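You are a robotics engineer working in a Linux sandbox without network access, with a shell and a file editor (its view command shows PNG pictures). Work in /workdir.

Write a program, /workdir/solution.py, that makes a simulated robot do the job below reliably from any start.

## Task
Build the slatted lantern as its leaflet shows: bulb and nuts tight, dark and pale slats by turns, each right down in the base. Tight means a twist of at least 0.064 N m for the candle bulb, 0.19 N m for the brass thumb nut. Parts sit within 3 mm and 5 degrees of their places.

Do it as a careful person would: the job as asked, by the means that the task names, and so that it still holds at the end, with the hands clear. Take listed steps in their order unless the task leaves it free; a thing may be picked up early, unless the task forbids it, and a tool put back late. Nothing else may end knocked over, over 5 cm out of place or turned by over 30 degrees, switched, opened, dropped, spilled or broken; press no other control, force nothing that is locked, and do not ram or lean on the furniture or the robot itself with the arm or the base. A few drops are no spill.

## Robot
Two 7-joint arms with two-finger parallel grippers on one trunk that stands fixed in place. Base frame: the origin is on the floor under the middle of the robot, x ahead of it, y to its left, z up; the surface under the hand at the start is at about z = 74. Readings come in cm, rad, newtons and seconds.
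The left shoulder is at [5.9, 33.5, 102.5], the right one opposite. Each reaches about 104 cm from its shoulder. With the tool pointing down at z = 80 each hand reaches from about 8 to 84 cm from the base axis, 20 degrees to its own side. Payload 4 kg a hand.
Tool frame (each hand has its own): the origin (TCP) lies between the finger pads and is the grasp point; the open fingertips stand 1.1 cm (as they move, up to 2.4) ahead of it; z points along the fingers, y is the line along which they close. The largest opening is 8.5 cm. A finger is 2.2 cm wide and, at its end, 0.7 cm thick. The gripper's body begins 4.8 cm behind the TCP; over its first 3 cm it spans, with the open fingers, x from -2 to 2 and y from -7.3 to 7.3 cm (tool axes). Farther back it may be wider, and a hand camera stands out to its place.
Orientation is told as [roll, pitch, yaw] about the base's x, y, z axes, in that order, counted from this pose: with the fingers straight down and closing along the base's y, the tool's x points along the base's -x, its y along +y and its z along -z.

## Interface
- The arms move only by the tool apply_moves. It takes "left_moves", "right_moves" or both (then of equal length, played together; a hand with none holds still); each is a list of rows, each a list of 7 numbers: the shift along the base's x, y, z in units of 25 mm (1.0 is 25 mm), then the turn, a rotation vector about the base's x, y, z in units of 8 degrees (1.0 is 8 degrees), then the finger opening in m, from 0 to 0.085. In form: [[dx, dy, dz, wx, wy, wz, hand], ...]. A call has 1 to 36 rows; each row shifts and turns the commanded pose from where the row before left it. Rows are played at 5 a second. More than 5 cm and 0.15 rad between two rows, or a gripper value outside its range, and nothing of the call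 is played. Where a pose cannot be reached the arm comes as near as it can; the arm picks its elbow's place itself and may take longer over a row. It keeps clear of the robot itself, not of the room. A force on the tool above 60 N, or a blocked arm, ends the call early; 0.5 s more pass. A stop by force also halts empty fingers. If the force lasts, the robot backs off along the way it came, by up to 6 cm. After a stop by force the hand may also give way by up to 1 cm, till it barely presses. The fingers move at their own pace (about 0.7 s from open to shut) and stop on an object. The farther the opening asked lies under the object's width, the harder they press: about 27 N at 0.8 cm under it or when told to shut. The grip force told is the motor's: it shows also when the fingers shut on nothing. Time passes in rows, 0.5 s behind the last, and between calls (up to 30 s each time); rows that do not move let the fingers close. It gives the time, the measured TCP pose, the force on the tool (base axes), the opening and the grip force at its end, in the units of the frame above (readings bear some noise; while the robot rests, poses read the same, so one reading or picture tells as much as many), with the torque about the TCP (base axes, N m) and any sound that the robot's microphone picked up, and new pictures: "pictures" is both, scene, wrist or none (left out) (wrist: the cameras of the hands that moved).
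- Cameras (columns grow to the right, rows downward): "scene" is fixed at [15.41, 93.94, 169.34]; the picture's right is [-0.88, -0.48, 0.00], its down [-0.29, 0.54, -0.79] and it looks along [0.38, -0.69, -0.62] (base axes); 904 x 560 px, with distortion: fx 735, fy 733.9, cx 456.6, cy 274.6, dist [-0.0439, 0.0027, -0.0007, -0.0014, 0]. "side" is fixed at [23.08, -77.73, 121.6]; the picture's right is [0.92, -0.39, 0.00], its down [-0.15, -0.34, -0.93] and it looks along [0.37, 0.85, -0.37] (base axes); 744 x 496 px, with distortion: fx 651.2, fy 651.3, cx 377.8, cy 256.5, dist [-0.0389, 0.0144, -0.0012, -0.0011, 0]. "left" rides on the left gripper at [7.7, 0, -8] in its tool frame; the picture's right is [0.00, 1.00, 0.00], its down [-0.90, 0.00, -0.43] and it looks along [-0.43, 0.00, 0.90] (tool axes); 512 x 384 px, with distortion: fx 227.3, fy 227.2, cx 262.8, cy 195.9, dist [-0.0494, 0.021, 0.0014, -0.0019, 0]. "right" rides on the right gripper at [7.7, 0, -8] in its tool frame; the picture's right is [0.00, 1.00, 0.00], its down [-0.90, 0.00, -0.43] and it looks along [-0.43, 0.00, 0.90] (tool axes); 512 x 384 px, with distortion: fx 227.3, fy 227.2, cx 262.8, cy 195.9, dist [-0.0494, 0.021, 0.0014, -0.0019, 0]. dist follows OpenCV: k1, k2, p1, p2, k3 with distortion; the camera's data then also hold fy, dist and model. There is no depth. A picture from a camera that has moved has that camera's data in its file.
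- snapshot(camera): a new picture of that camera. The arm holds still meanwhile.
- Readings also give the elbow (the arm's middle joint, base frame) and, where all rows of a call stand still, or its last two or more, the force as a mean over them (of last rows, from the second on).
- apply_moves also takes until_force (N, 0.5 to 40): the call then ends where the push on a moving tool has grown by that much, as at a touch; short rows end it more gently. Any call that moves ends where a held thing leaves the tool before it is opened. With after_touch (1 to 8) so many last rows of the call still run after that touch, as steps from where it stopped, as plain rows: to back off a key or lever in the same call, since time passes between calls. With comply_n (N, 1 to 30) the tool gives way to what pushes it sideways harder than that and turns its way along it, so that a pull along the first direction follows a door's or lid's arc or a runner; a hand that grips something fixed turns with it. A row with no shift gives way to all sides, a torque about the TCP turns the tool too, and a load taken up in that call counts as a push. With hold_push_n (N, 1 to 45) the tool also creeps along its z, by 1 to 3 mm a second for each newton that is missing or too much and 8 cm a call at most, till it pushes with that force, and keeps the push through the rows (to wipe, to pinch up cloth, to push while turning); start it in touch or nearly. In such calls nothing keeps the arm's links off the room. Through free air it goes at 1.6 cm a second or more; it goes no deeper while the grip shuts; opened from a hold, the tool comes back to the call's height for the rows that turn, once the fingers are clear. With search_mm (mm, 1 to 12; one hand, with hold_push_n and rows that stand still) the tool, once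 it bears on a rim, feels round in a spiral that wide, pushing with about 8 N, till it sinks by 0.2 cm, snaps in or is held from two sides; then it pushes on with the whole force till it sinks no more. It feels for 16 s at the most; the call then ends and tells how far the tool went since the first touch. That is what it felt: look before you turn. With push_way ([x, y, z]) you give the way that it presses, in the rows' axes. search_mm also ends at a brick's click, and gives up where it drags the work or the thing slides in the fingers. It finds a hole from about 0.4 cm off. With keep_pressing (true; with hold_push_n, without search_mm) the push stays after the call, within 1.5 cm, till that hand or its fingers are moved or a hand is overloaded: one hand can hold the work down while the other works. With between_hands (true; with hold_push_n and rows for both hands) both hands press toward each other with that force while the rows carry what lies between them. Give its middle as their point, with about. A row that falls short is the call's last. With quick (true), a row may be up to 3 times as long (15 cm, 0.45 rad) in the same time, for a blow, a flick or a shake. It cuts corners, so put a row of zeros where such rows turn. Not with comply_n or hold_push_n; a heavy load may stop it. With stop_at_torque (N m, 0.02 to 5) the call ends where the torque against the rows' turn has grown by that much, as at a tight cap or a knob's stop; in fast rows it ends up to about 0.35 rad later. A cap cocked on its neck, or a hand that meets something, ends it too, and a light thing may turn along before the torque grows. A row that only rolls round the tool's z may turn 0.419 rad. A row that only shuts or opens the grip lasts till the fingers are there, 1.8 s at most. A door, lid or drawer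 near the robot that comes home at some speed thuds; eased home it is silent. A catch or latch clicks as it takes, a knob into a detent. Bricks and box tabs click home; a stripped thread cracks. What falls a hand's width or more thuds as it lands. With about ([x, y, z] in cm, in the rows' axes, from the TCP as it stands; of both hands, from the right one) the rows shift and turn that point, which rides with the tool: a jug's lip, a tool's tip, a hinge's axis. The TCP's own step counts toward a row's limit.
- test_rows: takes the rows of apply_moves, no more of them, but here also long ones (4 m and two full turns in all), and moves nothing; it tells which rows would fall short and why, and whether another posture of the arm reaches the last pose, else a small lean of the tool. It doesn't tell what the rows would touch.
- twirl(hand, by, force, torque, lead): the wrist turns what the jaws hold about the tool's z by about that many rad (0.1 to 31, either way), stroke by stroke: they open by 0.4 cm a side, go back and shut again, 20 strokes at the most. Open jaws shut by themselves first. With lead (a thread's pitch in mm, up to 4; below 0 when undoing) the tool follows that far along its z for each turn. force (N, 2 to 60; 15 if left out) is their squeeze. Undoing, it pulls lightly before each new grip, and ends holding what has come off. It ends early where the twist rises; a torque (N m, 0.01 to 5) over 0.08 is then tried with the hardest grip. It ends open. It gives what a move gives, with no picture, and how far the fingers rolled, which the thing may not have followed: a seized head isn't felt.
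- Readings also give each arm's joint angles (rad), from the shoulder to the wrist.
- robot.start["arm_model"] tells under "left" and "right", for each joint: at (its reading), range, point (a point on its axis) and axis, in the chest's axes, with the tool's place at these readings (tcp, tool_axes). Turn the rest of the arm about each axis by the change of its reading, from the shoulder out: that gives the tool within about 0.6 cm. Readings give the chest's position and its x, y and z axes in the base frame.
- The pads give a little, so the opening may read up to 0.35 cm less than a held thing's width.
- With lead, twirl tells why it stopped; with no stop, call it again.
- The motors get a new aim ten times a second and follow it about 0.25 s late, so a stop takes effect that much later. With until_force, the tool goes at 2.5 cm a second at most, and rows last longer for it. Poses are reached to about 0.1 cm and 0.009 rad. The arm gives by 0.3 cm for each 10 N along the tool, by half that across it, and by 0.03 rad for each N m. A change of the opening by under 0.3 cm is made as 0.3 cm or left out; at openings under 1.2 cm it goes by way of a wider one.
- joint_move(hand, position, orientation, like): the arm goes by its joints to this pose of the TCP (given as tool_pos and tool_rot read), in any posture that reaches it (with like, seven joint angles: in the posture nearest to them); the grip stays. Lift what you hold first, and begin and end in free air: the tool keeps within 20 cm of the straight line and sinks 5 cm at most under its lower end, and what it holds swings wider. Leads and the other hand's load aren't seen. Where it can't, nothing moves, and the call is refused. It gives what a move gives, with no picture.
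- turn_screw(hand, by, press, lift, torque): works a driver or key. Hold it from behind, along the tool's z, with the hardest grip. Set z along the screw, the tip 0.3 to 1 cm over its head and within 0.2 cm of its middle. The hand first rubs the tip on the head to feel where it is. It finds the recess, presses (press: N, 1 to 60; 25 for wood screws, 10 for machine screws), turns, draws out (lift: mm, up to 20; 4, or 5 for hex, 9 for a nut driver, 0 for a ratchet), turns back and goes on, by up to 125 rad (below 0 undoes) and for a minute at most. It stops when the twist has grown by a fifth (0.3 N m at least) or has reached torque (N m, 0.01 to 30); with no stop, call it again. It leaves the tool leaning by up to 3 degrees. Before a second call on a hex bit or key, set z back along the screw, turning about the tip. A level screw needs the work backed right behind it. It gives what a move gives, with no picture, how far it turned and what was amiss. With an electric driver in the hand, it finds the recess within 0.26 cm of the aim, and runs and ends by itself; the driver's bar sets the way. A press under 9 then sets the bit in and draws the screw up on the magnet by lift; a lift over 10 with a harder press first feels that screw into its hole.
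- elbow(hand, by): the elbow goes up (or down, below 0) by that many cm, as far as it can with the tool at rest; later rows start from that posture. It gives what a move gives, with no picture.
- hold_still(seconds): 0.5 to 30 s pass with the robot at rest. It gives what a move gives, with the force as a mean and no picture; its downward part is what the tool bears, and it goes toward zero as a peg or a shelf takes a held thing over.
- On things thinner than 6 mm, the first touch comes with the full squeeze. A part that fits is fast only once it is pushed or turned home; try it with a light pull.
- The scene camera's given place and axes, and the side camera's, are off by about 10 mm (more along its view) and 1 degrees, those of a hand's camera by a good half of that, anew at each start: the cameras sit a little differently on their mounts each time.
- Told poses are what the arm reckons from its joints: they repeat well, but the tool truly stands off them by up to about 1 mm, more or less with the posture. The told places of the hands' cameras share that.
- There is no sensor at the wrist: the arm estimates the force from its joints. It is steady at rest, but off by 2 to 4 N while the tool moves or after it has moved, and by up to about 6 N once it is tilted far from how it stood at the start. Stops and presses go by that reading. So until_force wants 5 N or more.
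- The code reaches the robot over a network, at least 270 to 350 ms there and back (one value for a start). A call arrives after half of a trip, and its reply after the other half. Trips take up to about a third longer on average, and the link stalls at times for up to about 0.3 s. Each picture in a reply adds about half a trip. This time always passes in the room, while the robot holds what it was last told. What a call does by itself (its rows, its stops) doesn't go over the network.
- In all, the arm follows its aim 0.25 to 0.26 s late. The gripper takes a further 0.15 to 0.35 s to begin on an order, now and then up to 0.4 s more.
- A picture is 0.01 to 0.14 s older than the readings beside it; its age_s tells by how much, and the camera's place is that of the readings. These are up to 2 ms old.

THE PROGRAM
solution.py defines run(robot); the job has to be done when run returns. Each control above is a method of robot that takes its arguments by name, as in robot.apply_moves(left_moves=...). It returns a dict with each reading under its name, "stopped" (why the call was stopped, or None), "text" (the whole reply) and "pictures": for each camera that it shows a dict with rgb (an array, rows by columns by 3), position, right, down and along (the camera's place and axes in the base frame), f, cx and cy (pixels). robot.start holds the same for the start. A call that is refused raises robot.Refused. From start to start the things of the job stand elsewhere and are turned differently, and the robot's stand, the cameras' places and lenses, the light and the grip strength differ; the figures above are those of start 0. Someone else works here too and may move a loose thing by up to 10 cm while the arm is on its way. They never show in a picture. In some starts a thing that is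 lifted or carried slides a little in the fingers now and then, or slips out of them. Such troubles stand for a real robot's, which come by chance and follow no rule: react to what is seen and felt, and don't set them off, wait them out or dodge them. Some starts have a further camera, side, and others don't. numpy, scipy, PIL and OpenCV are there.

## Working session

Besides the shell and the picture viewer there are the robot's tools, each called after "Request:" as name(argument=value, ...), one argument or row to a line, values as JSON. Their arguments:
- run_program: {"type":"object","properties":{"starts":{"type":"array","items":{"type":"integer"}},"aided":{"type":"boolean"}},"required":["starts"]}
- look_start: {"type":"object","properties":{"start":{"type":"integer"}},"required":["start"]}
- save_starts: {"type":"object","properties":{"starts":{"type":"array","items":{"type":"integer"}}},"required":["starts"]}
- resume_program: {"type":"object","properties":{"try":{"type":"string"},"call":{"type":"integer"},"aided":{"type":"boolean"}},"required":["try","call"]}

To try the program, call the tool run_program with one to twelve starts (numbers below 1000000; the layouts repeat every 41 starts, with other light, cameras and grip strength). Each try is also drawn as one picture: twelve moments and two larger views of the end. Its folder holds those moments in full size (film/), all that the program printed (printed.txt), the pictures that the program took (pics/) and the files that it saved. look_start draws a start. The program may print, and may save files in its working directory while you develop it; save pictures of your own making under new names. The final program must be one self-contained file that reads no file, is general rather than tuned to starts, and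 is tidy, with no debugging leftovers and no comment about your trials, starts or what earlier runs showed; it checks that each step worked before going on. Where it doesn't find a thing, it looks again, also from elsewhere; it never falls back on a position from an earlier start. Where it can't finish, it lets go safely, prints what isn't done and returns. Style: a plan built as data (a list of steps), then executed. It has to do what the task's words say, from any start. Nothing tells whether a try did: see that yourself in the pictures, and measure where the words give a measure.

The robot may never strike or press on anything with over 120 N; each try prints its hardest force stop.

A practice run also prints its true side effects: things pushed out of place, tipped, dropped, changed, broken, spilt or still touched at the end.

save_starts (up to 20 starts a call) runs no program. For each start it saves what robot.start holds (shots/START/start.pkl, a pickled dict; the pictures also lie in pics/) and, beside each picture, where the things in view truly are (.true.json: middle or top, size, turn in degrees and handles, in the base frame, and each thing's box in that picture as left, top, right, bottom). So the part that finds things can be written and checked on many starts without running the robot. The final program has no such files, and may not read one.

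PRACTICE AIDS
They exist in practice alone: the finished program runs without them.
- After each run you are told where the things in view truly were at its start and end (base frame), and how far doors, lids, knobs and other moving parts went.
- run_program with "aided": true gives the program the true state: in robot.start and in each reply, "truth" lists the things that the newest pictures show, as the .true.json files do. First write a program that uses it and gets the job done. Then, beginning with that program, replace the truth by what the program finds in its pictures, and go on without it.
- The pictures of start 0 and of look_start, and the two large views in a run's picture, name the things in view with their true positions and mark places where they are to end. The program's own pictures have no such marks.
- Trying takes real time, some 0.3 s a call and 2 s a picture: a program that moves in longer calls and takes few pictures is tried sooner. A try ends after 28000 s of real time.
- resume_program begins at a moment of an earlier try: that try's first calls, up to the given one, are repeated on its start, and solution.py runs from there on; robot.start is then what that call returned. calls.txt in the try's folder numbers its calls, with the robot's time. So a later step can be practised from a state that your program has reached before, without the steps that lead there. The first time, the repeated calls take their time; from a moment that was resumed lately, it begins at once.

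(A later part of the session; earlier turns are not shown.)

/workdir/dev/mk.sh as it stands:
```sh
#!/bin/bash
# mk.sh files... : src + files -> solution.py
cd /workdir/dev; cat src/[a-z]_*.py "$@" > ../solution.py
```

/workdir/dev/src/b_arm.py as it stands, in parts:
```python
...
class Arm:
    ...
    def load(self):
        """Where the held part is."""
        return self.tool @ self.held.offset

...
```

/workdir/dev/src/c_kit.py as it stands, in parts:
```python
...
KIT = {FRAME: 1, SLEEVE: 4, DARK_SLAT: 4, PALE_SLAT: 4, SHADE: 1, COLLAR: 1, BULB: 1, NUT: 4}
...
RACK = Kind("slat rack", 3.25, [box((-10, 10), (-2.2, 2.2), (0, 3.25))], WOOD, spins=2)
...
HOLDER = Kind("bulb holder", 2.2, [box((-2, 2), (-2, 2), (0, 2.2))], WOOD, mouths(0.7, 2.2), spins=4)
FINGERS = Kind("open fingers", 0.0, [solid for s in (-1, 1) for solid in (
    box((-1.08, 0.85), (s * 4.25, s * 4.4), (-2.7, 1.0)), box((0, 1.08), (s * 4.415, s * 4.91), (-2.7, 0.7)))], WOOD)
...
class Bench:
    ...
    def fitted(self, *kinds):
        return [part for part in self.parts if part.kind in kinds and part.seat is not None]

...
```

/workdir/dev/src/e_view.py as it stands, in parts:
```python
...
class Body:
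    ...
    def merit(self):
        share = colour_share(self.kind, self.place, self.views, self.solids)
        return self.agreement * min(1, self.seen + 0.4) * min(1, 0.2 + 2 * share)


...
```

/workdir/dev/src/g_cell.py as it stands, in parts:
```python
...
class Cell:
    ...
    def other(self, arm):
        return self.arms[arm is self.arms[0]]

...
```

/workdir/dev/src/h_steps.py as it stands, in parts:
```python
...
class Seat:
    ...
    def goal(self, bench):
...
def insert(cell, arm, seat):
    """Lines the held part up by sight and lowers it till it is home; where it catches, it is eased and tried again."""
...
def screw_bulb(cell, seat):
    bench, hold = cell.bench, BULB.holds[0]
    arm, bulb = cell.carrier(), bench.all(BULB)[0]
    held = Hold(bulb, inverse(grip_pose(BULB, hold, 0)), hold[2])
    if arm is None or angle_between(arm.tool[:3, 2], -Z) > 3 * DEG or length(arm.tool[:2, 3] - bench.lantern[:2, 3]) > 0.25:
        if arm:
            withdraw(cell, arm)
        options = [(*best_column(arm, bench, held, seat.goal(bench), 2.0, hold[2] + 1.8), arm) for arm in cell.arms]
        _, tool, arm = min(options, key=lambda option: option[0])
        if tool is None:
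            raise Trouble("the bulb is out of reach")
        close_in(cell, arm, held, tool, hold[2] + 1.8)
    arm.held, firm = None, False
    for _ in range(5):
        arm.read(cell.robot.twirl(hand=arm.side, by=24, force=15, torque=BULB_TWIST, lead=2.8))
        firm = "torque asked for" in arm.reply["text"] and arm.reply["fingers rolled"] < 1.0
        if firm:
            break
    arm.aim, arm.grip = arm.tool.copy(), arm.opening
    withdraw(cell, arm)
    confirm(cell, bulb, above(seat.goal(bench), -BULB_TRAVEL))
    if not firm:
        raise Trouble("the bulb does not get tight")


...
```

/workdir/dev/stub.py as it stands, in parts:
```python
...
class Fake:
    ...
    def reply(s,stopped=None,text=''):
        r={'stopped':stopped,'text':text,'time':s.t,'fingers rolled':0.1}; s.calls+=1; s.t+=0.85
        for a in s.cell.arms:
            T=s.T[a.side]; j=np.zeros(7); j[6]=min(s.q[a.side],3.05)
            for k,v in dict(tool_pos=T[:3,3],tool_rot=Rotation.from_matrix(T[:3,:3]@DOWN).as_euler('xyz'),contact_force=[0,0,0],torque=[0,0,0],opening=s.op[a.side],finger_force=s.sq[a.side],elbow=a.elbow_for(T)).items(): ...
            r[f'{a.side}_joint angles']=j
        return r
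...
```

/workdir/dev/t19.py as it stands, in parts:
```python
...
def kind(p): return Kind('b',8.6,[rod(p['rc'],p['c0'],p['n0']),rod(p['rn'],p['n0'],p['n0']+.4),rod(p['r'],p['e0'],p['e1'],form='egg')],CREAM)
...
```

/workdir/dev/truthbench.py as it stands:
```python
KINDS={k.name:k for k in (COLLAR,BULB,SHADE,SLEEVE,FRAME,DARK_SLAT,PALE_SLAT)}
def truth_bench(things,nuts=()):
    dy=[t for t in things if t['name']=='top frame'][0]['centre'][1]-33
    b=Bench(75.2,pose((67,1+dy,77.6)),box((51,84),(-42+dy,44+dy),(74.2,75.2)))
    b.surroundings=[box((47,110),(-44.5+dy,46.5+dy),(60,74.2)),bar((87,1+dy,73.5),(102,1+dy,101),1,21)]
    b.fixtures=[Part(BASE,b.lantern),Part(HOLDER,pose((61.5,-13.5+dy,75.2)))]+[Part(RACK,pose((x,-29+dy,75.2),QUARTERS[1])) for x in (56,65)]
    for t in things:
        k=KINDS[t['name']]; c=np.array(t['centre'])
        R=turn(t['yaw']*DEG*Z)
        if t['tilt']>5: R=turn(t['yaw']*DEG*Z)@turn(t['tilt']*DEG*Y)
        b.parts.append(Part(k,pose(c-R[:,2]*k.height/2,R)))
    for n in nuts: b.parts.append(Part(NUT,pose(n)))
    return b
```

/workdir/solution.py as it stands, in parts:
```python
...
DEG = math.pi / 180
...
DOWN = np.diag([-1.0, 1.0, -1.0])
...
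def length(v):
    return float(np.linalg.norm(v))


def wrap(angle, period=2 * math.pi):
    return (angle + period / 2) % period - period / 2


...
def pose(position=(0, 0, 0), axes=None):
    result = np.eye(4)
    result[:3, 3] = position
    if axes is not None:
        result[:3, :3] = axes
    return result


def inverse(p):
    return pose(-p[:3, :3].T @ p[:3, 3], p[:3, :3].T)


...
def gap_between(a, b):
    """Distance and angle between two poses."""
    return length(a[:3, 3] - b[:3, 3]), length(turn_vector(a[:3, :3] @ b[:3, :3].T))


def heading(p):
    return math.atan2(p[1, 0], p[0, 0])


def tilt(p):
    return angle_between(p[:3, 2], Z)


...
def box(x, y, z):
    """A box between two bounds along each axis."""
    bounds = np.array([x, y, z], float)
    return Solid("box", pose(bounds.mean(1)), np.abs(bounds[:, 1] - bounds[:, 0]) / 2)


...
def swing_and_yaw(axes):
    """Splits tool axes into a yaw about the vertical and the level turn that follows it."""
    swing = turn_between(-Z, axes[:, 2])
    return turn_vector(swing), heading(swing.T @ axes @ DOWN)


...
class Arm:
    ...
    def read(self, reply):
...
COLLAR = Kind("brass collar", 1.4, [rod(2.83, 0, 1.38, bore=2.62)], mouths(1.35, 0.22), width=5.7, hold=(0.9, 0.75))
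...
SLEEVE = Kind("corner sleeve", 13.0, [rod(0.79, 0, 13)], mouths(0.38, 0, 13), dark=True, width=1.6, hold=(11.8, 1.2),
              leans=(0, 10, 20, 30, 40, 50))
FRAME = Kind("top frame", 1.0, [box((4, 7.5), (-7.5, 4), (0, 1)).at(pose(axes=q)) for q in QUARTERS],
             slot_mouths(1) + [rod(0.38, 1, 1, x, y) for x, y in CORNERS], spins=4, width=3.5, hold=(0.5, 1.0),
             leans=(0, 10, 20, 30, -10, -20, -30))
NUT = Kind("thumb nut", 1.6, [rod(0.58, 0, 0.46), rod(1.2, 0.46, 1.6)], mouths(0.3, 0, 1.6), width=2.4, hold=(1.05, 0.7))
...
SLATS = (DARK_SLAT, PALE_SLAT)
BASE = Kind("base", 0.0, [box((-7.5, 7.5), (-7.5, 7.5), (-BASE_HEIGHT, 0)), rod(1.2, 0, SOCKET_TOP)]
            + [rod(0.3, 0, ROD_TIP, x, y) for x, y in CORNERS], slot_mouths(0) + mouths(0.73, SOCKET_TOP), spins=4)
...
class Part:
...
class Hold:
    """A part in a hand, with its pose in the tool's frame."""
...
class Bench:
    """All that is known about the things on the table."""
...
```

```bash
cd /workdir/dev; cat stub.py off.py exp_common.py | head -330; ls /workdir/runs; grep -rn "fingers rolled" /workdir/runs/*/log.txt | head -3 | cut -c1-900
```

```text
# kinematic dry run of the plan on saved surveys
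exec(open("off.py").read())
import types,copy
class Refused(Exception): pass
class Fake:
    Refused=Refused
    def __init__(s,start):
        s.start=start; s.t=0; s.calls=0; s.pics=0; s.strokes=0
    def bind(s,cell):
        s.cell=cell; s.T={a.side:a.tool.copy() for a in cell.arms}; s.op={a.side:8.5 for a in cell.arms}; s.sq={a.side:0 for a in cell.arms}; s.q={a.side:a.joints[6] for a in cell.arms}
    def reply(s,stopped=None,text=''):
        r={'stopped':stopped,'text':text,'time':s.t,'fingers rolled':0.1}; s.calls+=1; s.t+=0.85
        for a in s.cell.arms:
            T=s.T[a.side]; j=np.zeros(7); j[6]=min(s.q[a.side],3.05)
            for k,v in dict(tool_pos=T[:3,3],tool_rot=Rotation.from_matrix(T[:3,:3]@DOWN).as_euler('xyz'),contact_force=[0,0,0],torque=[0,0,0],opening=s.op[a.side],finger_force=s.sq[a.side],elbow=a.elbow_for(T)).items(): r[f'{a.side}_{k}']=v
            r[f'{a.side}_joint angles']=j
        return r
    def apply_moves(s,left_moves=None,right_moves=None,**o):
        for a,rows in zip(s.cell.arms,(left_moves,right_moves)):
            if rows is None: continue
            assert 1<=len(rows)<=36
            for r in rows:
                T=s.T[a.side]; d=np.array(r[:3])*2.5; w=np.array(r[3:6])*8*DEG
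                rolls=length(d)<0.01 and length(np.cross(w,T[:3,2]))<1e-4
                assert length(d)<=5.001 and length(w)<=(0.419 if rolls else 0.1501),(d,w)
                T=s.T[a.side]=pose(T[:3,3]+d,turn(w)@T[:3,:3]); s.t+=max(0.2,length(w)/1.1,length(d)/2.5 if 'until_force' in o else 0)/(2 if left_moves and right_moves else 1)
                s.q[a.side]+=wrap(a.wrist_joints(T)[1]-s.q[a.side])
                if a.stretch(T)>73.3 or not -3.1<s.q[a.side]<3.55: print('   !! reach',a.side,desc(T),round(a.stretch(T),1),round(s.q[a.side],2))
                g=r[6]*100
                if length(d)+length(w)==0 and g<s.op[a.side]-0.3 and not s.sq[a.side]: s.op[a.side]=g+SQUEEZE; s.sq[a.side]=20; s.t+=1
                elif not s.sq[a.side] or g>s.op[a.side]: s.op[a.side]=g; s.sq[a.side]=0
                b=s.cell.other(a)
                if s.cell.bench and rb(a,[T],b,s.T[b.side])<0.5: print('   !! arms close',a.side,desc(T),desc(s.T[b.side]))
        if 'stop_at_torque' in o:
            s.strokes+=sum(length(np.array(r[3:6]))*8*DEG for r in (left_moves or right_moves))
            if s.strokes>36: s.strokes=0; return s.reply('torque')
        return s.reply()
    def hold_still(s,seconds): s.t+=seconds; return s.reply()
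    def twirl(s,hand,**o): s.t+=90; s.sq[hand]=0; s.op[hand]=4.3; return s.reply('x','torque asked for')
rb=room_between
def sight(self,part,arms,*a,**k):
    self.robot.pics+=len(arms); self.robot.t+=0.5*len(arms)
    if self.carrier() and part is self.carrier().held.part and len(arms)>1 and VERB: print('      sight',[desc(a.tool) for a in arms])
    return types.SimpleNamespace(merit=lambda:0.8,seen=1)
Cell.sight=sight
tighten=lambda *a:True
VERB=False
KINDS.update({k.name:k for k in (NUT,RACK,HOLDER,BASE)})
def bench_of(run):
    tb=truth_bench(truth_of_run(run)); lan,parts=pickle.load(open(f'cache/{run}.pkl','rb'))
    b=Bench(lan[2,3]-2.4,lan,tb.mat.at(pose((0,0,lan[2,3]-77.6)))); (near,right,_),(far,left,_)=b.mat.extent()
    b.surroundings=[box((near - 4.5, far + 30), (right - 3, left + 3), (0, b.floor - MAT_THICKNESS)),bar((far + 3.3, 0, b.floor - 1.5), (far + 18.3, 0, b.floor + 26), 1, 70)]
    for n,p in parts:
        k=KINDS[n]
        if k in KIT: b.parts.append(Part(k,p)); b.surroundings+=[s.at(p) for s in k.stand]
        else: b.fixtures.append(Part(k,p,seat=p))
    return b
_pick=pick
def pick(cell,tr):
    print('    pick',tr.arm.side,desc(tr.pick),'held',desc(inverse(tr.held.offset)),'open',tr.opening,'cost %.2f'%tr.cost); _pick(cell,tr)
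_ins=insert
def insert(cell,arm,seat):
    _ins(cell,arm,seat); print('    put ',desc(arm.tool),'| watch',desc(cell.other(arm).tool))
    arm.held.part.place=seat.goal(cell.bench)
_bs=best_stroke
def best_stroke(*a):
    arm,st=_bs(*a); print('    stroke',arm and arm.side,len(st)-1,st and desc(st[0])); return arm,st
_bsh=best_shove
def best_shove(arms,b,part):
    arm,path=_bsh(arms,b,part); print('    shove',arm and (arm.side,desc(path[0]),(path[-1]-path[0])[:3,3]))
    if arm: d=(path[-1]-path[0])[:3,3]; part.after=shifted(part.place,d-1.3*unit(d))
    return arm,path
def survey(self):
    for p in self.bench.parts:
        if hasattr(p,'after'): p.place=p.after; del p.after
    for a in self.arms: a.set_grip(8.5)
Cell.survey=survey
def dry(run,skip_bulb=False,only=None):
    s=int(run.split('start')[1]); r=Fake(pickle.load(open(f'/workdir/shots/{s%41%40}/start.pkl','rb'))); cell=Cell(r); r.bind(cell); cell.bench=bench_of(run); cell.surveys=2
    if skip_bulb: cell.bench.all(BULB)[0].place=cell.bench.all(HOLDER)[0].place@pose(.3*Z)
    print('=====',run,cell.bench.lantern[:3,3])
    for st in make_plan()[1:only]:
        t0=time.time(); t1=r.t; print(' ',st.title)
        try: st.action(cell,st.seat)
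        except Trouble as e: print('  TROUBLE',e); return
        print(f'      cpu {time.time()-t0:.1f} sim {r.t-t1:.0f}',flush=True)
    print('TOTAL',round(r.t),r.calls,r.pics)
if __name__=='__main__':
    for run in RUNS:
        if run.split('start')[1] in sys.argv[1:]: dry(run,'skip' in sys.argv,4 if 'bulb' in sys.argv else None)
import pickle,sys,json,glob,time,os
for f in sorted(glob.glob('/workdir/dev/src/[a-z]_*.py')): exec(compile(open(f).read(),f,'exec'))
exec(open('/workdir/dev/truthbench.py').read())
from PIL import Image, ImageDraw
np.set_printoptions(precision=2,suppress=True,linewidth=200)
def things(s):
    th={}
    for f in glob.glob(f'/workdir/shots/{s%41}/pics/*.true.json'):
        for t in json.load(open(f))['things']: th[(t['name'],tuple(t['centre']))]=t
    return list(th.values())
def loadview(f,lens=np.eye(4),opening=8.5):
    f=f.replace('.png',''); d=json.load(open(f+'.json')); d['rgb']=np.array(Image.open(f+'.png').convert('RGB'))
    v=View(d,lens); v.name=f; v.opening=opening; rescreen(v); return v
def rescreen(v):
    tool=v.told@inverse(CAMERA_MOUNT); v.screens=[s.at(tool) for s,_ in hand_solids(v.opening)[:14]]
def survey(run):
    out=[];L={}
    for side in ('left','right'):
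        V=[loadview(f) for f in sorted(glob.glob(f'/workdir/runs/{run}/pics/*_{side}.png'))[1:8]]
        c=f'/workdir/dev/cache/{run}_{side}.npy'
        if os.path.exists(c): e=np.load(c); e=e if e.ndim==2 else pose(e[:3],turn(e[3:]))
        else: e=calibrate(V); np.save(c,e)
        for v in V: v.place=v.told@e
        for v in V: v.side=side
        out+=V;L[side]=e
    return out,L
def overlay(view,items,zoom=4,pad=12,solids=(),size=None):
    P=[]
    for kind,place in items:
        t=Trace(kind,place,view,solids)
        if len(t.points): P.append(t.laid(place)[1])
    if not P: return None
    P=np.vstack(P); lo=np.floor(P.min(0)-pad).astype(int); hi=np.ceil(P.max(0)+pad).astype(int)
    if size: zoom=size/(hi-lo).max()
    im=Image.fromarray(view.rgb).crop((*lo,*hi)); im=im.resize((int(im.width*zoom),int(im.height*zoom)),Image.BICUBIC); d=ImageDraw.Draw(im)
    for p in (P-lo+0.5)*zoom: d.rectangle([p[0]-.6,p[1]-.6,p[0]+.6,p[1]+.6],fill=(255,0,0))
    return im
def sheet(ims,out,cols):
    ims=[i for i in ims if i is not None]
    w=max(i.width for i in ims);h=max(i.height for i in ims)
    W=Image.new('RGB',(cols*w,((len(ims)+cols-1)//cols)*h))
    for k,i in enumerate(ims):W.paste(i,((k%cols)*w,(k//cols)*h))
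    W.save('/workdir/v/'+out)
def desc(T):
    s,y=swing_and_yaw(T[:3,:3]); return f'{T[:3,3].round(1)} yaw {y/DEG:.0f} lean {length(s)/DEG:.0f}'
RUNS=[f'006_start{s}' for s in (0,6,19,22)]+[f'013_start{s}' for s in (42,43,48,51,52,54,62,66,74,76,80,81)]
def truth_of_run(run):
    return things(int(run.split('start')[1]))
T81=[('brass collar',(51.7,32.1,75.9),0,0),('opal shade',(67.2,20.1,80.7),0,0),('candle bulb',(65.7,-14.3,77.0),71,98)]
_things=things
def things(s):
    if s%41!=40: return _things(s)
    return [t for t in _things(4) if t['name'] not in [n for n,*_ in T81]]+[dict(name=n,centre=list(c),yaw=y,tilt=t) for n,c,y,t in T81]
def survey2(run):
    V,L=survey(run)
    for W in (V[:7],V[7:]):
        m=mat_colour(W,75)
        for v in W: v.white=m
    return V,L

def vec(T): return np.r_[T[:3,3],turn_vector(T[:3,:3])/DEG]
def survey3(run):
    V,L=survey2(run); M=np.load(f'/workdir/dev/cache/{run}_true.npy')
    for k,v in enumerate(V): v.place=v.told@M[k//7]
    return V
def agree(kind,place,views,solids,reach=3,sig=1.3):
    a=w=0
    for t in traces(kind,place,views,solids):
        _,px,n=t.laid(place); o,s=t.match(px,n,reach); a+=(t.weight*s*np.exp(-(o/sig)**2)).sum(); w+=t.weight.sum()
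    return a/(w+1e-6)
def csearch(f,p,steps,rounds=3):
    p=dict(p); best=f(p)
    for r in range(rounds):
        for k in steps:
            for d in (1,-1):
                while True:
                    q=dict(p); q[k]+=d*steps[k]/2**r; v=f(q)
                    if v>best: best,p=v,q
                    else: break
        print({k:round(float(v),3) for k,v in p.items()},round(best,3),flush=True)
    return p
import time, pickle
np.set_printoptions(precision=2,suppress=True,linewidth=200)
def desc(T):
    s,y=swing_and_yaw(T[:3,:3]); return f'{T[:3,3].round(2)} yaw {y/DEG:.0f} lean {length(s)/DEG:.0f}'
def say(a,tag=''):
    d,an=gap_between(a.tool,a.aim)
    print(f"{tag:12s} {a.side[0]} t={a.reply['time']} {desc(a.tool)} err {d:.2f} {an/DEG:.2f} f {a.force} tq {a.torque} op {a.opening} sq {a.squeeze} q {a.joints[[2,3,5,6]]} {a.reply['stopped'] or ''}",flush=True)
def extra(rep):
    return ' | '.join(l for l in rep['text'].split('\n') if not l.startswith(('left_','right_','time','chest')))
def travel(arm,other,bench,goal):
    path=route(arm,goal,bench.solids(arm.held.part if arm.held else None)+other.solids(),bench.ceiling())
    if path is None: raise Trouble('no route')
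    r=arm.follow(path)
    if r: print('travel:',r,extra(arm.reply))
def park_pose(arm,bench):
    return pose((40,arm.sign*42,104),facing(arm.sign*20*DEG,10*DEG))
def watch_pose(arm,bench):
    c=bench.lantern[:3,3]
    return pose(c+(-17,arm.sign*21,24),facing(-arm.sign*40*DEG+ (0),15*DEG))
def pick(tr,other,bench):
    arm=tr.arm;k=tr.held.part.kind
    col=column(arm,tr.pick,draw_out(k),rise_needed(tr.pick,bench.ceiling(),tr.held))
    arm.grip=pick_opening(k)
    travel(arm,other,bench,col[-1]); arm.follow(col[::-1][1:-2]); arm.robot.snapshot(camera=arm.side)
    arm.nudge(tr.pick,1.0); say(arm,'at pick')
    arm.set_grip(k.width-0.9); say(arm,'gripped'); arm.held=tr.held
    arm.follow(col[1:]); say(arm,'lifted')
def put(tr,other,bench,straight,release=True):
    arm=tr.arm;k=tr.held.part.kind
    col=column(arm,tr.put,straight,rise_needed(tr.put,bench.ceiling(),tr.held))
    hover=shifted(tr.put,straight*Z)
    travel(arm,other,bench,col[-1]); arm.follow([p for p in col[::-1] if p[2,3]>=hover[2,3]-1e-6]); say(arm,'hover')
    arm.robot.snapshot(camera=arm.side)
    for off in [(0,0),(.1,0),(-.1,0),(0,.1),(0,-.1),(.15,.15),(-.15,.15),(-.15,-.15),(.15,-.15)]:
        arm.nudge(shifted(hover,(*off,0)))
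        arm.nudge(shifted(tr.put,(*off,-0.4)),0.5,until_force=6); say(arm,f'down {off}'); print('   ',extra(arm.reply))
        if arm.tool[2,3]<tr.put[2,3]+(1.2 if k is BULB else 0.4): break
    tr.held.part.place=arm.tool@tr.held.offset; tr.held.part.fitted=True
    if release:
        arm.set_grip(k.width+0.9); arm.held=None; arm.robot.snapshot(camera=arm.side)
        col=column(arm,arm.aim,3,rise_needed(arm.aim,bench.ceiling()))
        arm.follow(col[1:]); say(arm,'left')
def truth_of(arm,name):
    print('   truth',[(t['centre'],t['yaw'],t['tilt']) for t in arm.robot.snapshot(camera=arm.side)['truth'] if t['name']==name])
def log():
    import sys; sys.stdout=open('log.txt','w',buffering=1)
def save(b,name):
    pickle.dump((b.lantern,b.fixtures and None,[(p.kind.name,p.place,p.fitted) for p in b.parts]),open(name,'wb'))
def restore(name):
    lan,_,parts=pickle.load(open(name,'rb'))
    b=truth_bench([dict(name='top frame',centre=(72.5,lan[1,3]+32,76.9),yaw=0,tilt=0)])
    KINDS[NUT.name]=NUT
    b.parts=[Part(KINDS[n],p,f) for n,p,f in parts]; return b
def search(arm,mm=4,n=10,rows=2):
    arm.follow([],rest=rows,hold_push_n=n,search_mm=mm,push_way=[0,0,-1]); arm.aim=arm.tool.copy(); say(arm,'search'); print('   ',extra(arm.reply))
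def put2(tr,other,bench,straight,off=(0,0),tol=0.4,release=True):
    arm=tr.arm;k=tr.held.part.kind
    col=column(arm,tr.put,straight,rise_needed(tr.put,bench.ceiling(),tr.held))
    hover=shifted(tr.put,(*off,straight))
    travel(arm,other,bench,col[-1]); arm.follow([p for p in col[::-1] if p[2,3]>=hover[2,3]-1e-6]); say(arm,'hover')
    arm.nudge(hover,pictures='wrist'); say(arm,'aligned'); print('   miss',arm.tool[:3,3]-hover[:3,3])
    for n in range(4):
        arm.follow(line(arm.aim,shifted(arm.aim,(tr.put[2,3]-0.4-arm.aim[2,3])*Z),0.5),until_force=6); say(arm,'down'); print('    above',arm.tool[2,3]-tr.put[2,3])
        if arm.tool[2,3]<tr.put[2,3]+tol: break
        arm.robot.snapshot(camera=arm.side)
        search(arm)
        arm.robot.snapshot(camera=arm.side)
    else: raise Trouble('blocked')
    tr.held.part.place=arm.tool@tr.held.offset; tr.held.part.fitted=True
    if release:
        arm.set_grip(k.width+0.9); arm.held=None; arm.robot.snapshot(camera=arm.side)
        col=column(arm,arm.aim,3,rise_needed(arm.aim,bench.ceiling()))
        arm.follow(col[1:]); say(arm,'left')
def look(arm,other=None):
    pic=arm.robot.snapshot(camera=arm.side)['pictures'][arm.side]
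    return View(pic,arm.lens_error,[s.at(arm.tool) for s,_ in hand_solids(round(arm.opening,1))[:14]]+(other.solids() if other else []))
def anchor(view,b,without=None):
    "fit the view to the lantern"
    fr=[p for p in b.parts if p.kind is FRAME and p.fitted]
    kind,place,sol=(FRAME,fr[0].place,[s for s in b.solids(fr[0]) ]) if fr else (BASE,b.lantern,b.fixtures[2:]+[s for p in b.parts for s in p.solids()])
    sol=[s for p in b.parts if p not in fr and p is not without for s in p.solids()]
    f=fit(kind,place,[view],sol,(.15,.15,.15,.004,.004,.004),view.place)
    C=place@inverse(f.place); view.place=C@view.place; view.screens=[s.at(C) for s in view.screens]
    print('    anchor',carry(C,place[:3,3])-place[:3,3],turn_vector(C[:3,:3])/DEG,'%.2f %.2f'%(f.agreement,f.seen))
    return C
def inhand(arm,b,other=None):
    h=arm.held; k=h.part.kind; h.part.place=arm.tool@h.offset
    v=look(arm); C=anchor(v,b,h.part); tool=C@arm.tool; V=[v]
    if other: w=look(other,arm); anchor(w,b,h.part); V.append(w)
    f=fit(k,tool@h.offset,V,b.solids(h.part),(.3,.12,.3,.01,.06,.02),tool)
    d=inverse(tool)@f.place@inverse(h.offset)
    print('    inhand',d[:3,3],turn_vector(d[:3,:3])/DEG,'%.2f %.2f'%(f.agreement,f.seen),'foot',f.place[:3,3],'tilt',f.place[:2,2]/DEG)
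    h.offset=inverse(arm.tool)@f.place; return f.place
def align(arm,b,target,other=None,n=3):
    for i in range(n):
        pl=inhand(arm,b,other); k=arm.held.part.kind
        R=turn_between(pl[:3,2],target[:3,2]) if k.spins>4 else target[:3,:3]@pl[:3,:3].T
        if k is NUT: R=np.eye(3)
        print('    miss',pl[:3,3]-target[:3,3],turn_vector(R)/DEG)
        if abs(pl[:2,3]-target[:2,3]).max()<0.065 and length(turn_vector(R))<0.6*DEG: break
        goal=pose(target[:3,3],R@pl[:3,:3])@inverse(arm.held.offset)
        arm.nudge(goal)
def roll(arm,by,sink=0,per=0.3,**opts):
    n=math.ceil(abs(by)/per)
    rows=[[0,0,-sink/2.5/n,0,0,by/n/(8*DEG),arm.grip/100]]*n
    arm.read(arm.robot.apply_moves(**{arm.side+'_moves':rows},**opts)); arm.aim=arm.tool.copy()
def still(arm,tag):
    arm.read(arm.robot.hold_still(seconds=0.6)); say(arm,tag)
def setup4(robot):
    L,R=arms=[Arm(robot,'left'),Arm(robot,'right')]
    for a in arms: a.lens_error=np.load(f'/workdir/dev/d4_{a.side}.npy'); a.grip=a.opening
    return L,R
003_start4
004_start4
005_start4
006_start0
006_start19
006_start2
006_start22
006_start6
006_start9
007_start4
008_start4
009_start4
009_start6
010_start4
011_start4
012_start4
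013_start42
013_start43
013_start48
013_start51
013_start52
013_start54
013_start62
013_start66
013_start74
013_start76
013_start80
013_start81
/workdir/runs/011_start4/log.txt:4:fingers rolled: 6.301 | strokes: 4
/workdir/runs/011_start4/log.txt:6:fingers rolled: 6.283 | strokes: 3
/workdir/runs/011_start4/log.txt:8:fingers rolled: 6.301 | strokes: 3
```

```bash
cd /workdir/runs; ls 011_start4 012_start4; head -20 011_start4/calls.txt | cut -c1-200; head -12 012_start4/calls.txt | cut -c1-200; cat 011_start4/log.txt | cut -c1-400 | head -20; cat /workdir/dev/e8.py | head -30
```

```text
011_start4:
calls.txt
film
film.png
log.txt
pics
printed.txt
solution.py

012_start4:
calls.txt
film
film.png
log.txt
pics
printed.txt
solution.py
state.pkl
1 2.9 s apply_moves
2 6.3 s apply_moves
3 9.3 s apply_moves
4 11.7 s apply_moves
5 12.1 s snapshot
6 13.9 s apply_moves
7 15.5 s apply_moves
8 18.4 s apply_moves
9 20.8 s apply_moves
10 22.3 s apply_moves
11 23.3 s apply_moves
12 30.7 s apply_moves
13 32.6 s apply_moves
14 32.9 s snapshot
15 35.0 s apply_moves
16 35.3 s snapshot
17 38.8 s apply_moves
18 41.2 s apply_moves
19 41.6 s snapshot
20 43.4 s apply_moves
1 2.9 s apply_moves
2 6.3 s apply_moves
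3 9.3 s apply_moves
4 11.7 s apply_moves
5 12.1 s snapshot
6 13.9 s apply_moves
7 15.5 s apply_moves
8 18.4 s apply_moves
9 20.8 s apply_moves
10 22.3 s apply_moves
11 23.3 s apply_moves
12 30.7 s apply_moves
begin        l t=258.7 [61.28  6.9  94.81] yaw -36 lean 0 err 0.00 0.00 f [-0.1 -1.2  0.2] tq [ 0.15 -0.06 -0.06] op 3.19 sq 0.0 q [-1.41  0.93  1.71  2.81] 
back         l t=262.9 [61.35  6.88 94.71] yaw 170 lean 0 err 0.00 0.00 f [-0.4  0.4 -0.2] tq [-0.12 -0.21 -0.12] op 3.19 sq 0.2 q [1.17 0.99 1.6  0.19] 
twirl        l t=295.4 [61.26  6.9  94.62] yaw 169 lean 0 err 0.00 0.00 f [ 0.2 -0.1  0.1] tq [ 0.07 -0.18 -0.12] op 3.84 sq 0.0 q [ 0.6   0.98  1.43 -0.  ] 
fingers rolled: 6.301 | strokes: 4
twirl        l t=319.1 [61.3   6.87 94.55] yaw -11 lean 0 err 0.00 0.00 f [-0.2  0.8  0. ] tq [-0.14  0.    0.02] op 3.84 sq 0.0 q [-0.45  0.95  1.4   2.7 ] 
fingers rolled: 6.283 | strokes: 3
twirl        l t=352.5 [61.27  6.85 94.49] yaw -12 lean 0 err 0.00 0.00 f [-0.7 -0.6  0.7] tq [ 0.21 -0.07  0.12] op 3.84 sq 0.1 q [-0.59  0.95  1.42  2.65] 
fingers rolled: 6.301 | strokes: 3
twirl        l t=385.6 [61.17  6.91 94.38] yaw -13 lean 0 err 0.00 0.00 f [-1.1 -0.4  0.8] tq [ 0.08 -0.11 -0.01] op 3.81 sq 0.1 q [-0.63  0.97  1.42  2.66] 
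fingers rolled: 6.301 | strokes: 3
twirl        l t=419.0 [61.25  6.89 94.3 ] yaw -14 lean 1 err 0.00 0.00 f [-1.5 -0.4  1. ] tq [ 0.17 -0.4  -0.01] op 3.61 sq 0.0 q [-0.66  0.97  1.42  2.68] 
fingers rolled: 6.301 | strokes: 3
twirl        l t=446.3 [61.19  6.89 94.26] yaw 45 lean 1 err 0.00 0.00 f [ 0.1  0.6 -1.4] tq [-0.09 -0.05 -0.02] op 3.61 sq 0.0 q [-0.45  0.97  1.38  1.73] the twist at the wrist rose to the torque asked for
fingers rolled: 2.88 | strokes: 3 | stopped: the twist at the wrist rose to the torque asked for
open         l t=450.3 [61.16  6.83 94.24] yaw 145 lean 1 err 0.06 0.26 f [-0.8  0.5 -0.7] tq [ 0.04 -0.14  0.02] op 3.19 sq 0.1 q [0.84 1.01 1.45 0.52] 
shut         l t=453.4 [61.18  6.86 94.25] yaw 144 lean 1 err 0.10 0.36 f [-0.5  0.2 -0.4] tq [-0.01 -0.08  0.02] op 2.49 sq 17.7 q [0.84 1.01 1.45 0.52] 
step         l t=454.4 [61.19  6.86 94.24] yaw 138 lean 1 err 0.00 0.00 f [-0.3  0.   1. ] tq [-0.07 -0.04  0.12] op 2.41 sq 15.9 q [0.81 1.02 1.45 0.62] 
left joints allow a turn about the tool's z of: [2.793, -3.84]
step         l t=455.5 [61.18  6.87 94.25] yaw 133 lean 1 err 0.00 0.00 f [-1.4 -0.9  1.1] tq [ 0.15 -0.09  0.33] op 2.35 sq 24.6 q [0.79 1.02 1.44 0.7 ] 
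left joints allow a turn about the tool's z of: [2.618, -4.014]
def run(robot):
    log()
    L,R=arms=setup4(robot); a=L
    a.grip=3.2
    say(a,'begin')
    roll(a,3.6,per=0.4); say(a,'back')
    for i in range(6):
        a.read(robot.twirl(hand='left',by=6.3,force=20,torque=0.25,lead=1.0)); a.aim=a.tool.copy(); say(a,'twirl'); print(extra(a.reply))
        robot.snapshot(camera='left')
        if a.reply['stopped'] or 'twist' in a.reply['text']: break
    a.grip=3.2
    if a.joints[6]>1: roll(a,a.joints[6]-0.0,per=0.4)
    still(a,'open')
    a.set_grip(2.3); still(a,'shut')
    for i in range(8):
        roll(a,-0.1); say(a,'step'); print(extra(a.reply))
    still(a,'held'); a.set_grip(3.2); still(a,'open'); robot.snapshot(camera='left')
    a.set_grip(1.5); still(a,'shut hard')
    for i in range(8):
        roll(a,-0.1); say(a,'step'); print(extra(a.reply))
    still(a,'held'); a.set_grip(3.2); still(a,'open'); robot.snapshot(camera='left')
```

```bash
cd /workdir/dev; cat > dbg.py <<'EOF'


# ---- development harness ----
import sys, time, pickle, traceback, io
np.set_printoptions(precision=2, suppress=True, linewidth=220)
RESUME = globals().get('RESUME')          # (folder, step number)
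STOP_AT = globals().get('STOP_AT', 99)
def desc(T):
    s, y = swing_and_yaw(T[:3, :3]); return f'{T[:3,3].round(2)} yaw {y/DEG:.0f} lean {length(s)/DEG:.0f}'
def pdesc(T):
    return f'{T[:3,3].round(2)} ax {(np.arcsin(np.clip(T[:2,2],-1,1))/DEG).round(1)} tilt {tilt(T)/DEG:.1f} hd {heading(T)/DEG:.1f}'
def extra(rep):
    return ' | '.join(l for l in rep['text'].split('\n') if l and not l.startswith(('left_', 'right_', 'time', 'chest', 'left joints', 'right joints', 'picture')))
class Proxy:
    def __init__(s, robot, n=0):
        s.r = robot; s.n = n; s.start = robot.start; s.Refused = robot.Refused; s.t = robot.start.get('time', 0); s.f = open('moves.txt', 'w', buffering=1); s.pics = 0; s.truth = None
    def __getattr__(s, name):
        fn = getattr(s.r, name)
        def call(**kw):
            s.n += 1; rep = fn(**kw); s.t = rep.get('time', s.t)
            if rep.get('truth'): s.truth = rep['truth']
            if name == 'snapshot':
                s.pics += 1; print(s.n, 'snap', kw['camera'], s.pics, file=s.f); return rep
            sides = [x for x in ('left', 'right') if kw.get(x + '_moves') or kw.get('hand') == x] or ['left', 'right']
            for x in sides:
                T = pose(rep[x + '_tool_pos'], Rotation.from_euler('xyz', rep[x + '_tool_rot']).as_matrix() @ DOWN)
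                print(s.n, f't={s.t}', name, x[0], len(kw.get(x + '_moves') or ()), {k: v for k, v in kw.items() if 'moves' not in k} or '', desc(T), 'f', rep[x + '_contact_force'], 'tq', rep[x + '_torque'],
                      'op', rep[x + '_opening'], 'sq', rep[x + '_finger_force'], 'q7', rep[x + '_joint angles'][6], extra(rep)[:260], file=s.f)
            if name == 'twirl': print('    twirl', s.n, extra(rep), [k for k in rep if not k.startswith(('left', 'right'))])
            if 'sound' in rep['text'] or 'thud' in rep['text'] or 'crack' in rep['text']: print('    SOUND', s.n, extra(rep)[:200])
            return rep
        return call
KINDS_ = {k.name: k for k in [*KIT, BASE, RACK, HOLDER, FINGERS]}
class Pk(pickle.Pickler):
    def persistent_id(s, o):
        return ('kind', o.name) if isinstance(o, Kind) else ('robot', 0) if isinstance(o, Proxy) else None
    def reducer_override(s, o):
        if type(o) in (Cell, Arm, Bench, Part, Hold, Solid):
            return dict, ([('__cls', type(o).__name__)],), None, None, iter([(k, v) for k, v in o.__dict__.items() if k != 'reply'])
        return NotImplemented
def load_cell(f, robot):
    class U(pickle.Unpickler):
        def persistent_load(s, p): return KINDS_[p[1]] if p[0] == 'kind' else robot
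    seen = {}
    def mk(o):
        if isinstance(o, dict) and '__cls' in o:
            if id(o) not in seen:
                c = globals()[o['__cls']]; x = seen[id(o)] = c.__new__(c)
                x.__dict__.update({k: mk(v) for k, v in o.items() if k != '__cls'})
            return seen[id(o)]
        return type(o)(mk(v) for v in o) if type(o) in (list, tuple) else o
    raw = U(open(f, 'rb')).load()
    return mk(raw)
def wrapf(name, post=None, pre=None, owner=None):
    old = getattr(owner, name) if owner else globals()[name]
    def new(*a, **k):
        st = pre(*a, **k) if pre else None
        t0 = time.process_time(); r = old(*a, **k)
        if post: post(r, st, time.process_time() - t0, *a, **k)
        return r
    setattr(owner, name, new) if owner else globals().__setitem__(name, new)
SIGHTS = [0]
def pre_sight(cell, part, arms, *a, **k):
    SIGHTS[0] += 1
    Pk(open(f'sight_{cell.robot.n:03d}.pkl', 'wb')).dump(dict(cell=cell, part=part, arms=[x.side for x in arms], args=a, kw=k, pic=cell.robot.pics))
    return part.place.copy()
def post_sight(body, was, dt, cell, part, arms, *a, **k):
    d = part.place[:3, 3] - was[:3, 3]
    print(f'    sight {cell.robot.n} {"".join(x.side[0] for x in arms)} {part.kind.name}: {pdesc(part.place)} moved {d} {gap_between(was, part.place)[1]/DEG:.1f}deg merit {body.merit():.2f} agr {body.agreement:.2f} seen {body.seen:.2f} cpu {dt:.1f}',
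          *[f'| {g.kind.name} off {(g.place[:3,3]-g.seat[:3,3])} {wrap(heading(g.place)-heading(g.seat))/DEG:.1f}' for g in cell.bench.fitted(FRAME, COLLAR) if g is not part and len(arms) > 1 and (g.kind is FRAME) == (part.kind in (NUT, *SLATS))])
wrapf('sight', post_sight, pre_sight, Cell)
def post_survey(r, st, dt, cell):
    print(f'    survey cpu {dt:.0f} lantern {pdesc(cell.bench.lantern)}')
    for p in cell.bench.parts + cell.bench.fixtures[1:]:
        if (p.seat is None or p.kind is HOLDER) and (p.kind not in (SLEEVE, *SLATS) or cell.surveys > 1): print(f'      {p.kind.name} {pdesc(p.place)} {p.merit:.2f}')
wrapf('survey', post_survey, None, Cell)
wrapf('pick', None, lambda cell, tr: print('    pick', cell.robot.n, tr.arm.side, desc(tr.pick), 'held', desc(inverse(tr.held.offset)), 'open', tr.opening, 'cost %.2f' % tr.cost))
wrapf('lower', lambda r, st, dt, arm, goal, force: print(f'    lower {arm.robot.n} short {r:.2f} miss {(arm.load()[:2,3]-goal[:2,3])} f {arm.force} op {arm.opening} {"TOUCH" if arm.reply["stopped"] else ""}'))
wrapf('steer', lambda r, n, dt, arm, goal: print(f'    steer {arm.robot.n} x{arm.robot.n-n} miss {arm.load()[:3,3]-goal[:3,3]} ax {(arm.load()[:2,2]-goal[:2,2])/DEG} tool {desc(arm.tool)}'), lambda arm, goal: arm.robot.n)
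wrapf('twist_at', lambda r, st, dt, arm, nut: print(f'    twist {arm.robot.n} {r:.3f} op {arm.opening}'))
wrapf('tighten', lambda r, st, dt, *a: print('    tighten ->', r))
wrapf('best_stroke', lambda r, st, dt, *a: print('    stroke', r[0] and r[0].side, len(r[1]) - 1, r[1] and desc(r[1][0]), f'cpu {dt:.1f}'))
wrapf('watch', lambda r, st, dt, cell, worker, *a: print('    watch', cell.robot.n, desc(cell.other(worker).tool), f'cpu {dt:.1f}'), None, Cell)
wrapf('recover', None, lambda cell: print('  RECOVER', cell.robot.n))
_carry_out = carry_out
def carry_out(cell, step):
    n = cell.number = getattr(cell, 'number', -1) + 1
    if n >= STOP_AT: raise SystemExit
    Pk(open(f'state_{n:02d}.pkl', 'wb')).dump(cell)
    print(f'STEP {n} call {cell.robot.n} t={cell.robot.t} real {time.time()-T0:.0f}: {step.title}')
    return _carry_out(cell, step)
_run, _Cell, _make_plan = run, Cell, make_plan
def run(robot):
    global T0, Cell, make_plan
    T0 = time.time(); out = sys.stdout; sys.stdout = open('log.txt', 'w', buffering=1); p = Proxy(robot)
    if RESUME:
        cell = load_cell(f'/workdir/runs/{RESUME[0]}/state_{RESUME[1]:02d}.pkl', p); cell.number = RESUME[1] - 1; p.n = RESUME[2]
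        for a in cell.arms: a.reply = robot.start
        Cell = lambda r: cell; make_plan = lambda: _make_plan()[RESUME[1]:]
    try: _run(p)
    except SystemExit: print('stopped early')
    except Exception: traceback.print_exc(file=sys.stdout)
    print(f'END call {p.n} t={p.t} real {time.time()-T0:.0f} pics {p.pics}')
    sys.stdout.close(); sys.stdout = out
    L = open('log.txt').read().split('\n')
    print('\n'.join(l[:160] for l in L if l and not l.startswith((' ', 'STEP')))[-1200:])
EOF
python - <<'EOF'
import re
p='/workdir/dev/src/h_steps.py'; s=open(p).read()
s=s.replace('''arm.reply["fingers rolled"] < 1.0''','''float(arm.reply["text"].split("fingers rolled:")[1].split()[0]) < 1.0''')
open(p,'w').write(s)
EOF
./mk.sh dbg.py; cd /tmp && python -c "
import sys; sys.path.insert(0,'/workdir')
import solution as s, pickle, types
class R: 
    start=pickle.load(open('/workdir/shots/0/start.pkl','rb')); Refused=Exception
p=s.Proxy(R()); c=s.Cell(p); c.bench=s.Bench(); c.bench.parts=[s.Part(s.NUT,s.pose())]; c.arms[0].held=s.Hold(c.bench.parts[0],s.pose(),1); c.bench.mat=s.box((0,1),(0,1),(0,1))
s.Pk(open('x.pkl','wb')).dump(c); d=s.load_cell('x.pkl',p); print(d.arms[0].held.part is d.bench.parts[0], d.arms[0].robot is p, d.bench.mat, type(d.arms))
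"; rm -rf /workdir/__pycache__; grep -n "upright\|tilt" /dev/null; python - <<'EOF'
import json,glob
for s in range(41):
    th={}
    for f in glob.glob(f'/workdir/shots/{s}/pics/*.true.json'):
        for t in json.load(open(f))['things']: th[(t['name'],tuple(t['centre']))]=t
    g=lambda n:[(tuple(t['centre']),t['yaw'],t['tilt']) for t in th.values() if t['name']==n]
    print(s,'bulb',g('candle bulb'),'collar',g('brass collar'),'shade',[x[0] for x in g('opal shade')], 'frame y',[x[0][1] for x in g('top frame')])
EOF
```

```text
True True Solid(form='box', place=array([[1. , 0. , 0. , 0.5],
       [0. , 1. , 0. , 0.5],
       [0. , 0. , 1. , 0.5],
       [0. , 0. , 0. , 1. ]]), half=array([0.5, 0.5, 0.5]), bore=0.0) <class 'tuple'>
0 bulb [((61.2, -17.3, 77.0), -4.0, 98)] collar [((53.0, 28.4, 75.9), -81.0, 0)] shade [(68.9, 20.5, 80.7)] frame y [33.0]
1 bulb [((64.4, -17.2, 77.0), 17.0, 98)] collar [((51.3, 28.5, 75.9), 101.0, 0)] shade [(65.5, 20.3, 80.7)] frame y [33.0]
2 bulb [((65.7, -10.8, 77.0), 173.0, 98)] collar [((51.8, 38.6, 75.9), 6.0, 0)] shade [(58.3, 18.8, 80.7)] frame y [38.0]
3 bulb [((66.2, -14.3, 77.0), -62.0, 98)] collar [((76.0, 17.0, 75.9), -90.0, 0)] shade [(66.5, 18.3, 80.7)] frame y [33.0]
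4 bulb [((61.5, -13.5, 79.8), -90.0, 0)] collar [((76.0, 17.0, 75.9), -90.0, 0)] shade [(65.0, 20.7, 80.7)] frame y [33.0]
5 bulb [((61.5, -8.5, 79.8), -90.0, 0)] collar [((52.0, 36.1, 75.9), -2.0, 0)] shade [(75.9, 22.9, 80.7)] frame y [38.0]
6 bulb [((61.5, -13.5, 79.8), -90.0, 0)] collar [((50.5, 33.5, 75.8), 54.0, 23)] shade [(76.4, 19.2, 80.7)] frame y [33.0]
7 bulb [((59.2, -9.4, 77.0), -176.0, 98)] collar [((76.0, 17.0, 75.9), -90.0, 0)] shade [(68.3, 16.8, 80.7)] frame y [33.0]
8 bulb [((65.5, -14.3, 77.0), 95.0, 98)] collar [((71.7, 19.6, 75.9), -10.0, 0)] shade [(51.5, 35.5, 80.7)] frame y [33.0]
9 bulb [((61.5, -13.5, 79.8), -90.0, 0)] collar [((73.3, 16.3, 75.9), 69.0, 0)] shade [(62.0, 15.0, 80.7)] frame y [33.0]
10 bulb [((61.5, -23.5, 79.8), -90.0, 0)] collar [((66.7, 8.7, 75.9), -77.0, 0)] shade [(53.6, 19.8, 80.7)] frame y [23.0]
11 bulb [((63.0, -16.8, 79.5), 41.0, 0)] collar [((76.0, 17.0, 75.9), -90.0, 0)] shade [(52.0, 18.6, 80.7)] frame y [33.0]
12 bulb [((61.5, -8.5, 79.8), -90.0, 0)] collar [((70.2, 22.8, 75.9), -145.0, 0)] shade [(62.5, 21.0, 80.7)] frame y [38.0]
13 bulb [((61.5, -3.5, 79.8), -90.0, 0)] collar [((71.7, 30.1, 75.9), -98.0, 0)] shade [(53.4, 43.2, 80.7)] frame y [43.0]
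14 bulb [((65.4, -14.2, 77.0), 88.0, 98)] collar [((76.0, 17.0, 75.9), -90.0, 0)] shade [(68.0, 18.0, 80.7)] frame y [33.0]
15 bulb [((61.5, -13.5, 79.8), -90.0, 0)] collar [((72.9, 19.2, 75.9), 87.0, 0)] shade [(51.9, 13.7, 80.7)] frame y [33.0]
16 bulb [((64.9, -11.5, 79.5), -115.0, 0)] collar [((75.7, 24.9, 75.9), 93.0, 0)] shade [(52.7, 33.3, 80.7)] frame y [38.0]
17 bulb [((61.5, -13.5, 79.8), -90.0, 0)] collar [((70.4, 16.7, 75.9), -121.0, 0)] shade [(51.3, 24.8, 80.7)] frame y [33.0]
18 bulb [((63.1, -16.8, 79.5), 156.0, 0)] collar [((76.0, 17.0, 75.9), -90.0, 0)] shade [(68.6, 20.9, 80.7)] frame y [33.0]
19 bulb [((59.7, -8.1, 78.4), 12.0, 47)] collar [((74.9, 20.0, 75.9), 154.0, 0)] shade [(65.8, 19.4, 80.7)] frame y [33.0]
20 bulb [((61.5, -13.5, 79.8), -90.0, 0)] collar [((75.7, 15.1, 75.9), 3.0, 0)] shade [(67.7, 16.1, 80.7)] frame y [33.0]
21 bulb [((61.5, -18.5, 79.8), -90.0, 0)] collar [((76.0, 12.0, 75.9), -90.0, 0)] shade [(67.5, 15.1, 80.7)] frame y [28.0]
22 bulb [((52.4, -1.4, 76.9), 89.0, 83)] collar [((70.7, 27.4, 75.9), 49.0, 0)] shade [(62.5, 26.0, 80.7)] frame y [43.0]
23 bulb [((64.5, -16.7, 79.5), 9.0, 0)] collar [((76.0, 17.0, 75.9), -90.0, 0)] shade [(52.2, 24.8, 80.7)] frame y [33.0]
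24 bulb [((55.8, -9.2, 77.0), 166.0, 98)] collar [((73.3, 22.2, 75.9), 94.0, 0)] shade [(52.2, 41.2, 80.7)] frame y [38.0]
25 bulb [((61.4, -22.0, 79.5), -91.0, 0)] collar [((71.8, 14.3, 75.9), -41.0, 0)] shade [(51.9, 19.0, 80.7)] frame y [28.0]
26 bulb [((66.5, -10.0, 77.0), 42.0, 98)] collar [((73.9, 21.2, 75.9), -145.0, 0)] shade [(51.3, 45.8, 80.7)] frame y [38.0]
27 bulb [((61.5, -13.5, 79.8), -90.0, 0)] collar [((69.0, 19.6, 75.9), 6.0, 0)] shade [(51.4, 25.7, 80.7)] frame y [33.0]
28 bulb [((61.5, -13.5, 79.8), -90.0, 0)] collar [((73.2, 15.6, 75.9), 119.0, 0)] shade [(52.2, 33.4, 80.7)] frame y [33.0]
29 bulb [((64.3, -12.1, 77.0), 6.0, 98)] collar [((76.0, 22.0, 75.9), -90.0, 0)] shade [(68.6, 23.4, 80.7)] frame y [38.0]
30 bulb [((61.5, -18.5, 79.8), -90.0, 0)] collar [((74.9, 15.9, 75.9), 93.0, 0)] shade [(65.6, 15.7, 80.7)] frame y [28.0]
31 bulb [((65.4, -11.9, 77.0), -6.0, 98)] collar [((73.5, 24.4, 75.9), 56.0, 0)] shade [(63.5, 22.9, 80.7)] frame y [38.0]
32 bulb [((61.5, -13.5, 79.8), -90.0, 0)] collar [((73.1, 17.8, 75.9), -87.0, 0)] shade [(62.5, 16.0, 80.7)] frame y [33.0]
33 bulb [((60.7, -27.2, 77.0), 144.0, 98)] collar [((76.0, 7.0, 75.9), -90.0, 0)] shade [(65.6, 9.8, 80.7)] frame y [23.0]
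34 bulb [((65.4, -14.2, 77.0), 67.0, 98)] collar [((76.0, 17.0, 75.9), -90.0, 0)] shade [(68.9, 16.5, 80.7)] frame y [33.0]
35 bulb [((60.7, -7.4, 77.0), 178.0, 98)] collar [((71.2, 26.0, 75.9), 6.0, 0)] shade [(52.0, 38.2, 80.7)] frame y [43.0]
36 bulb [((61.5, -13.5, 79.8), -90.0, 0)] collar [((76.0, 17.0, 75.9), -90.0, 0)] shade [(67.8, 18.7, 80.7)] frame y [33.0]
37 bulb [((61.5, -8.5, 79.8), -90.0, 0)] collar [((59.9, 22.6, 75.9), 82.0, 0)] shade [(66.9, 21.8, 80.7)] frame y [38.0]
38 bulb [((61.5, -13.5, 79.8), -90.0, 0)] collar [((73.5, 15.4, 75.9), -28.0, 0)] shade [(64.5, 17.9, 80.7)] frame y [33.0]
39 bulb [((58.8, -27.0, 77.0), 119.0, 98)] collar [((76.0, 7.0, 75.9), -90.0, 0)] shade [(65.0, 6.7, 80.7)] frame y [23.0]
40 bulb [] collar [] shade [] frame y []
```

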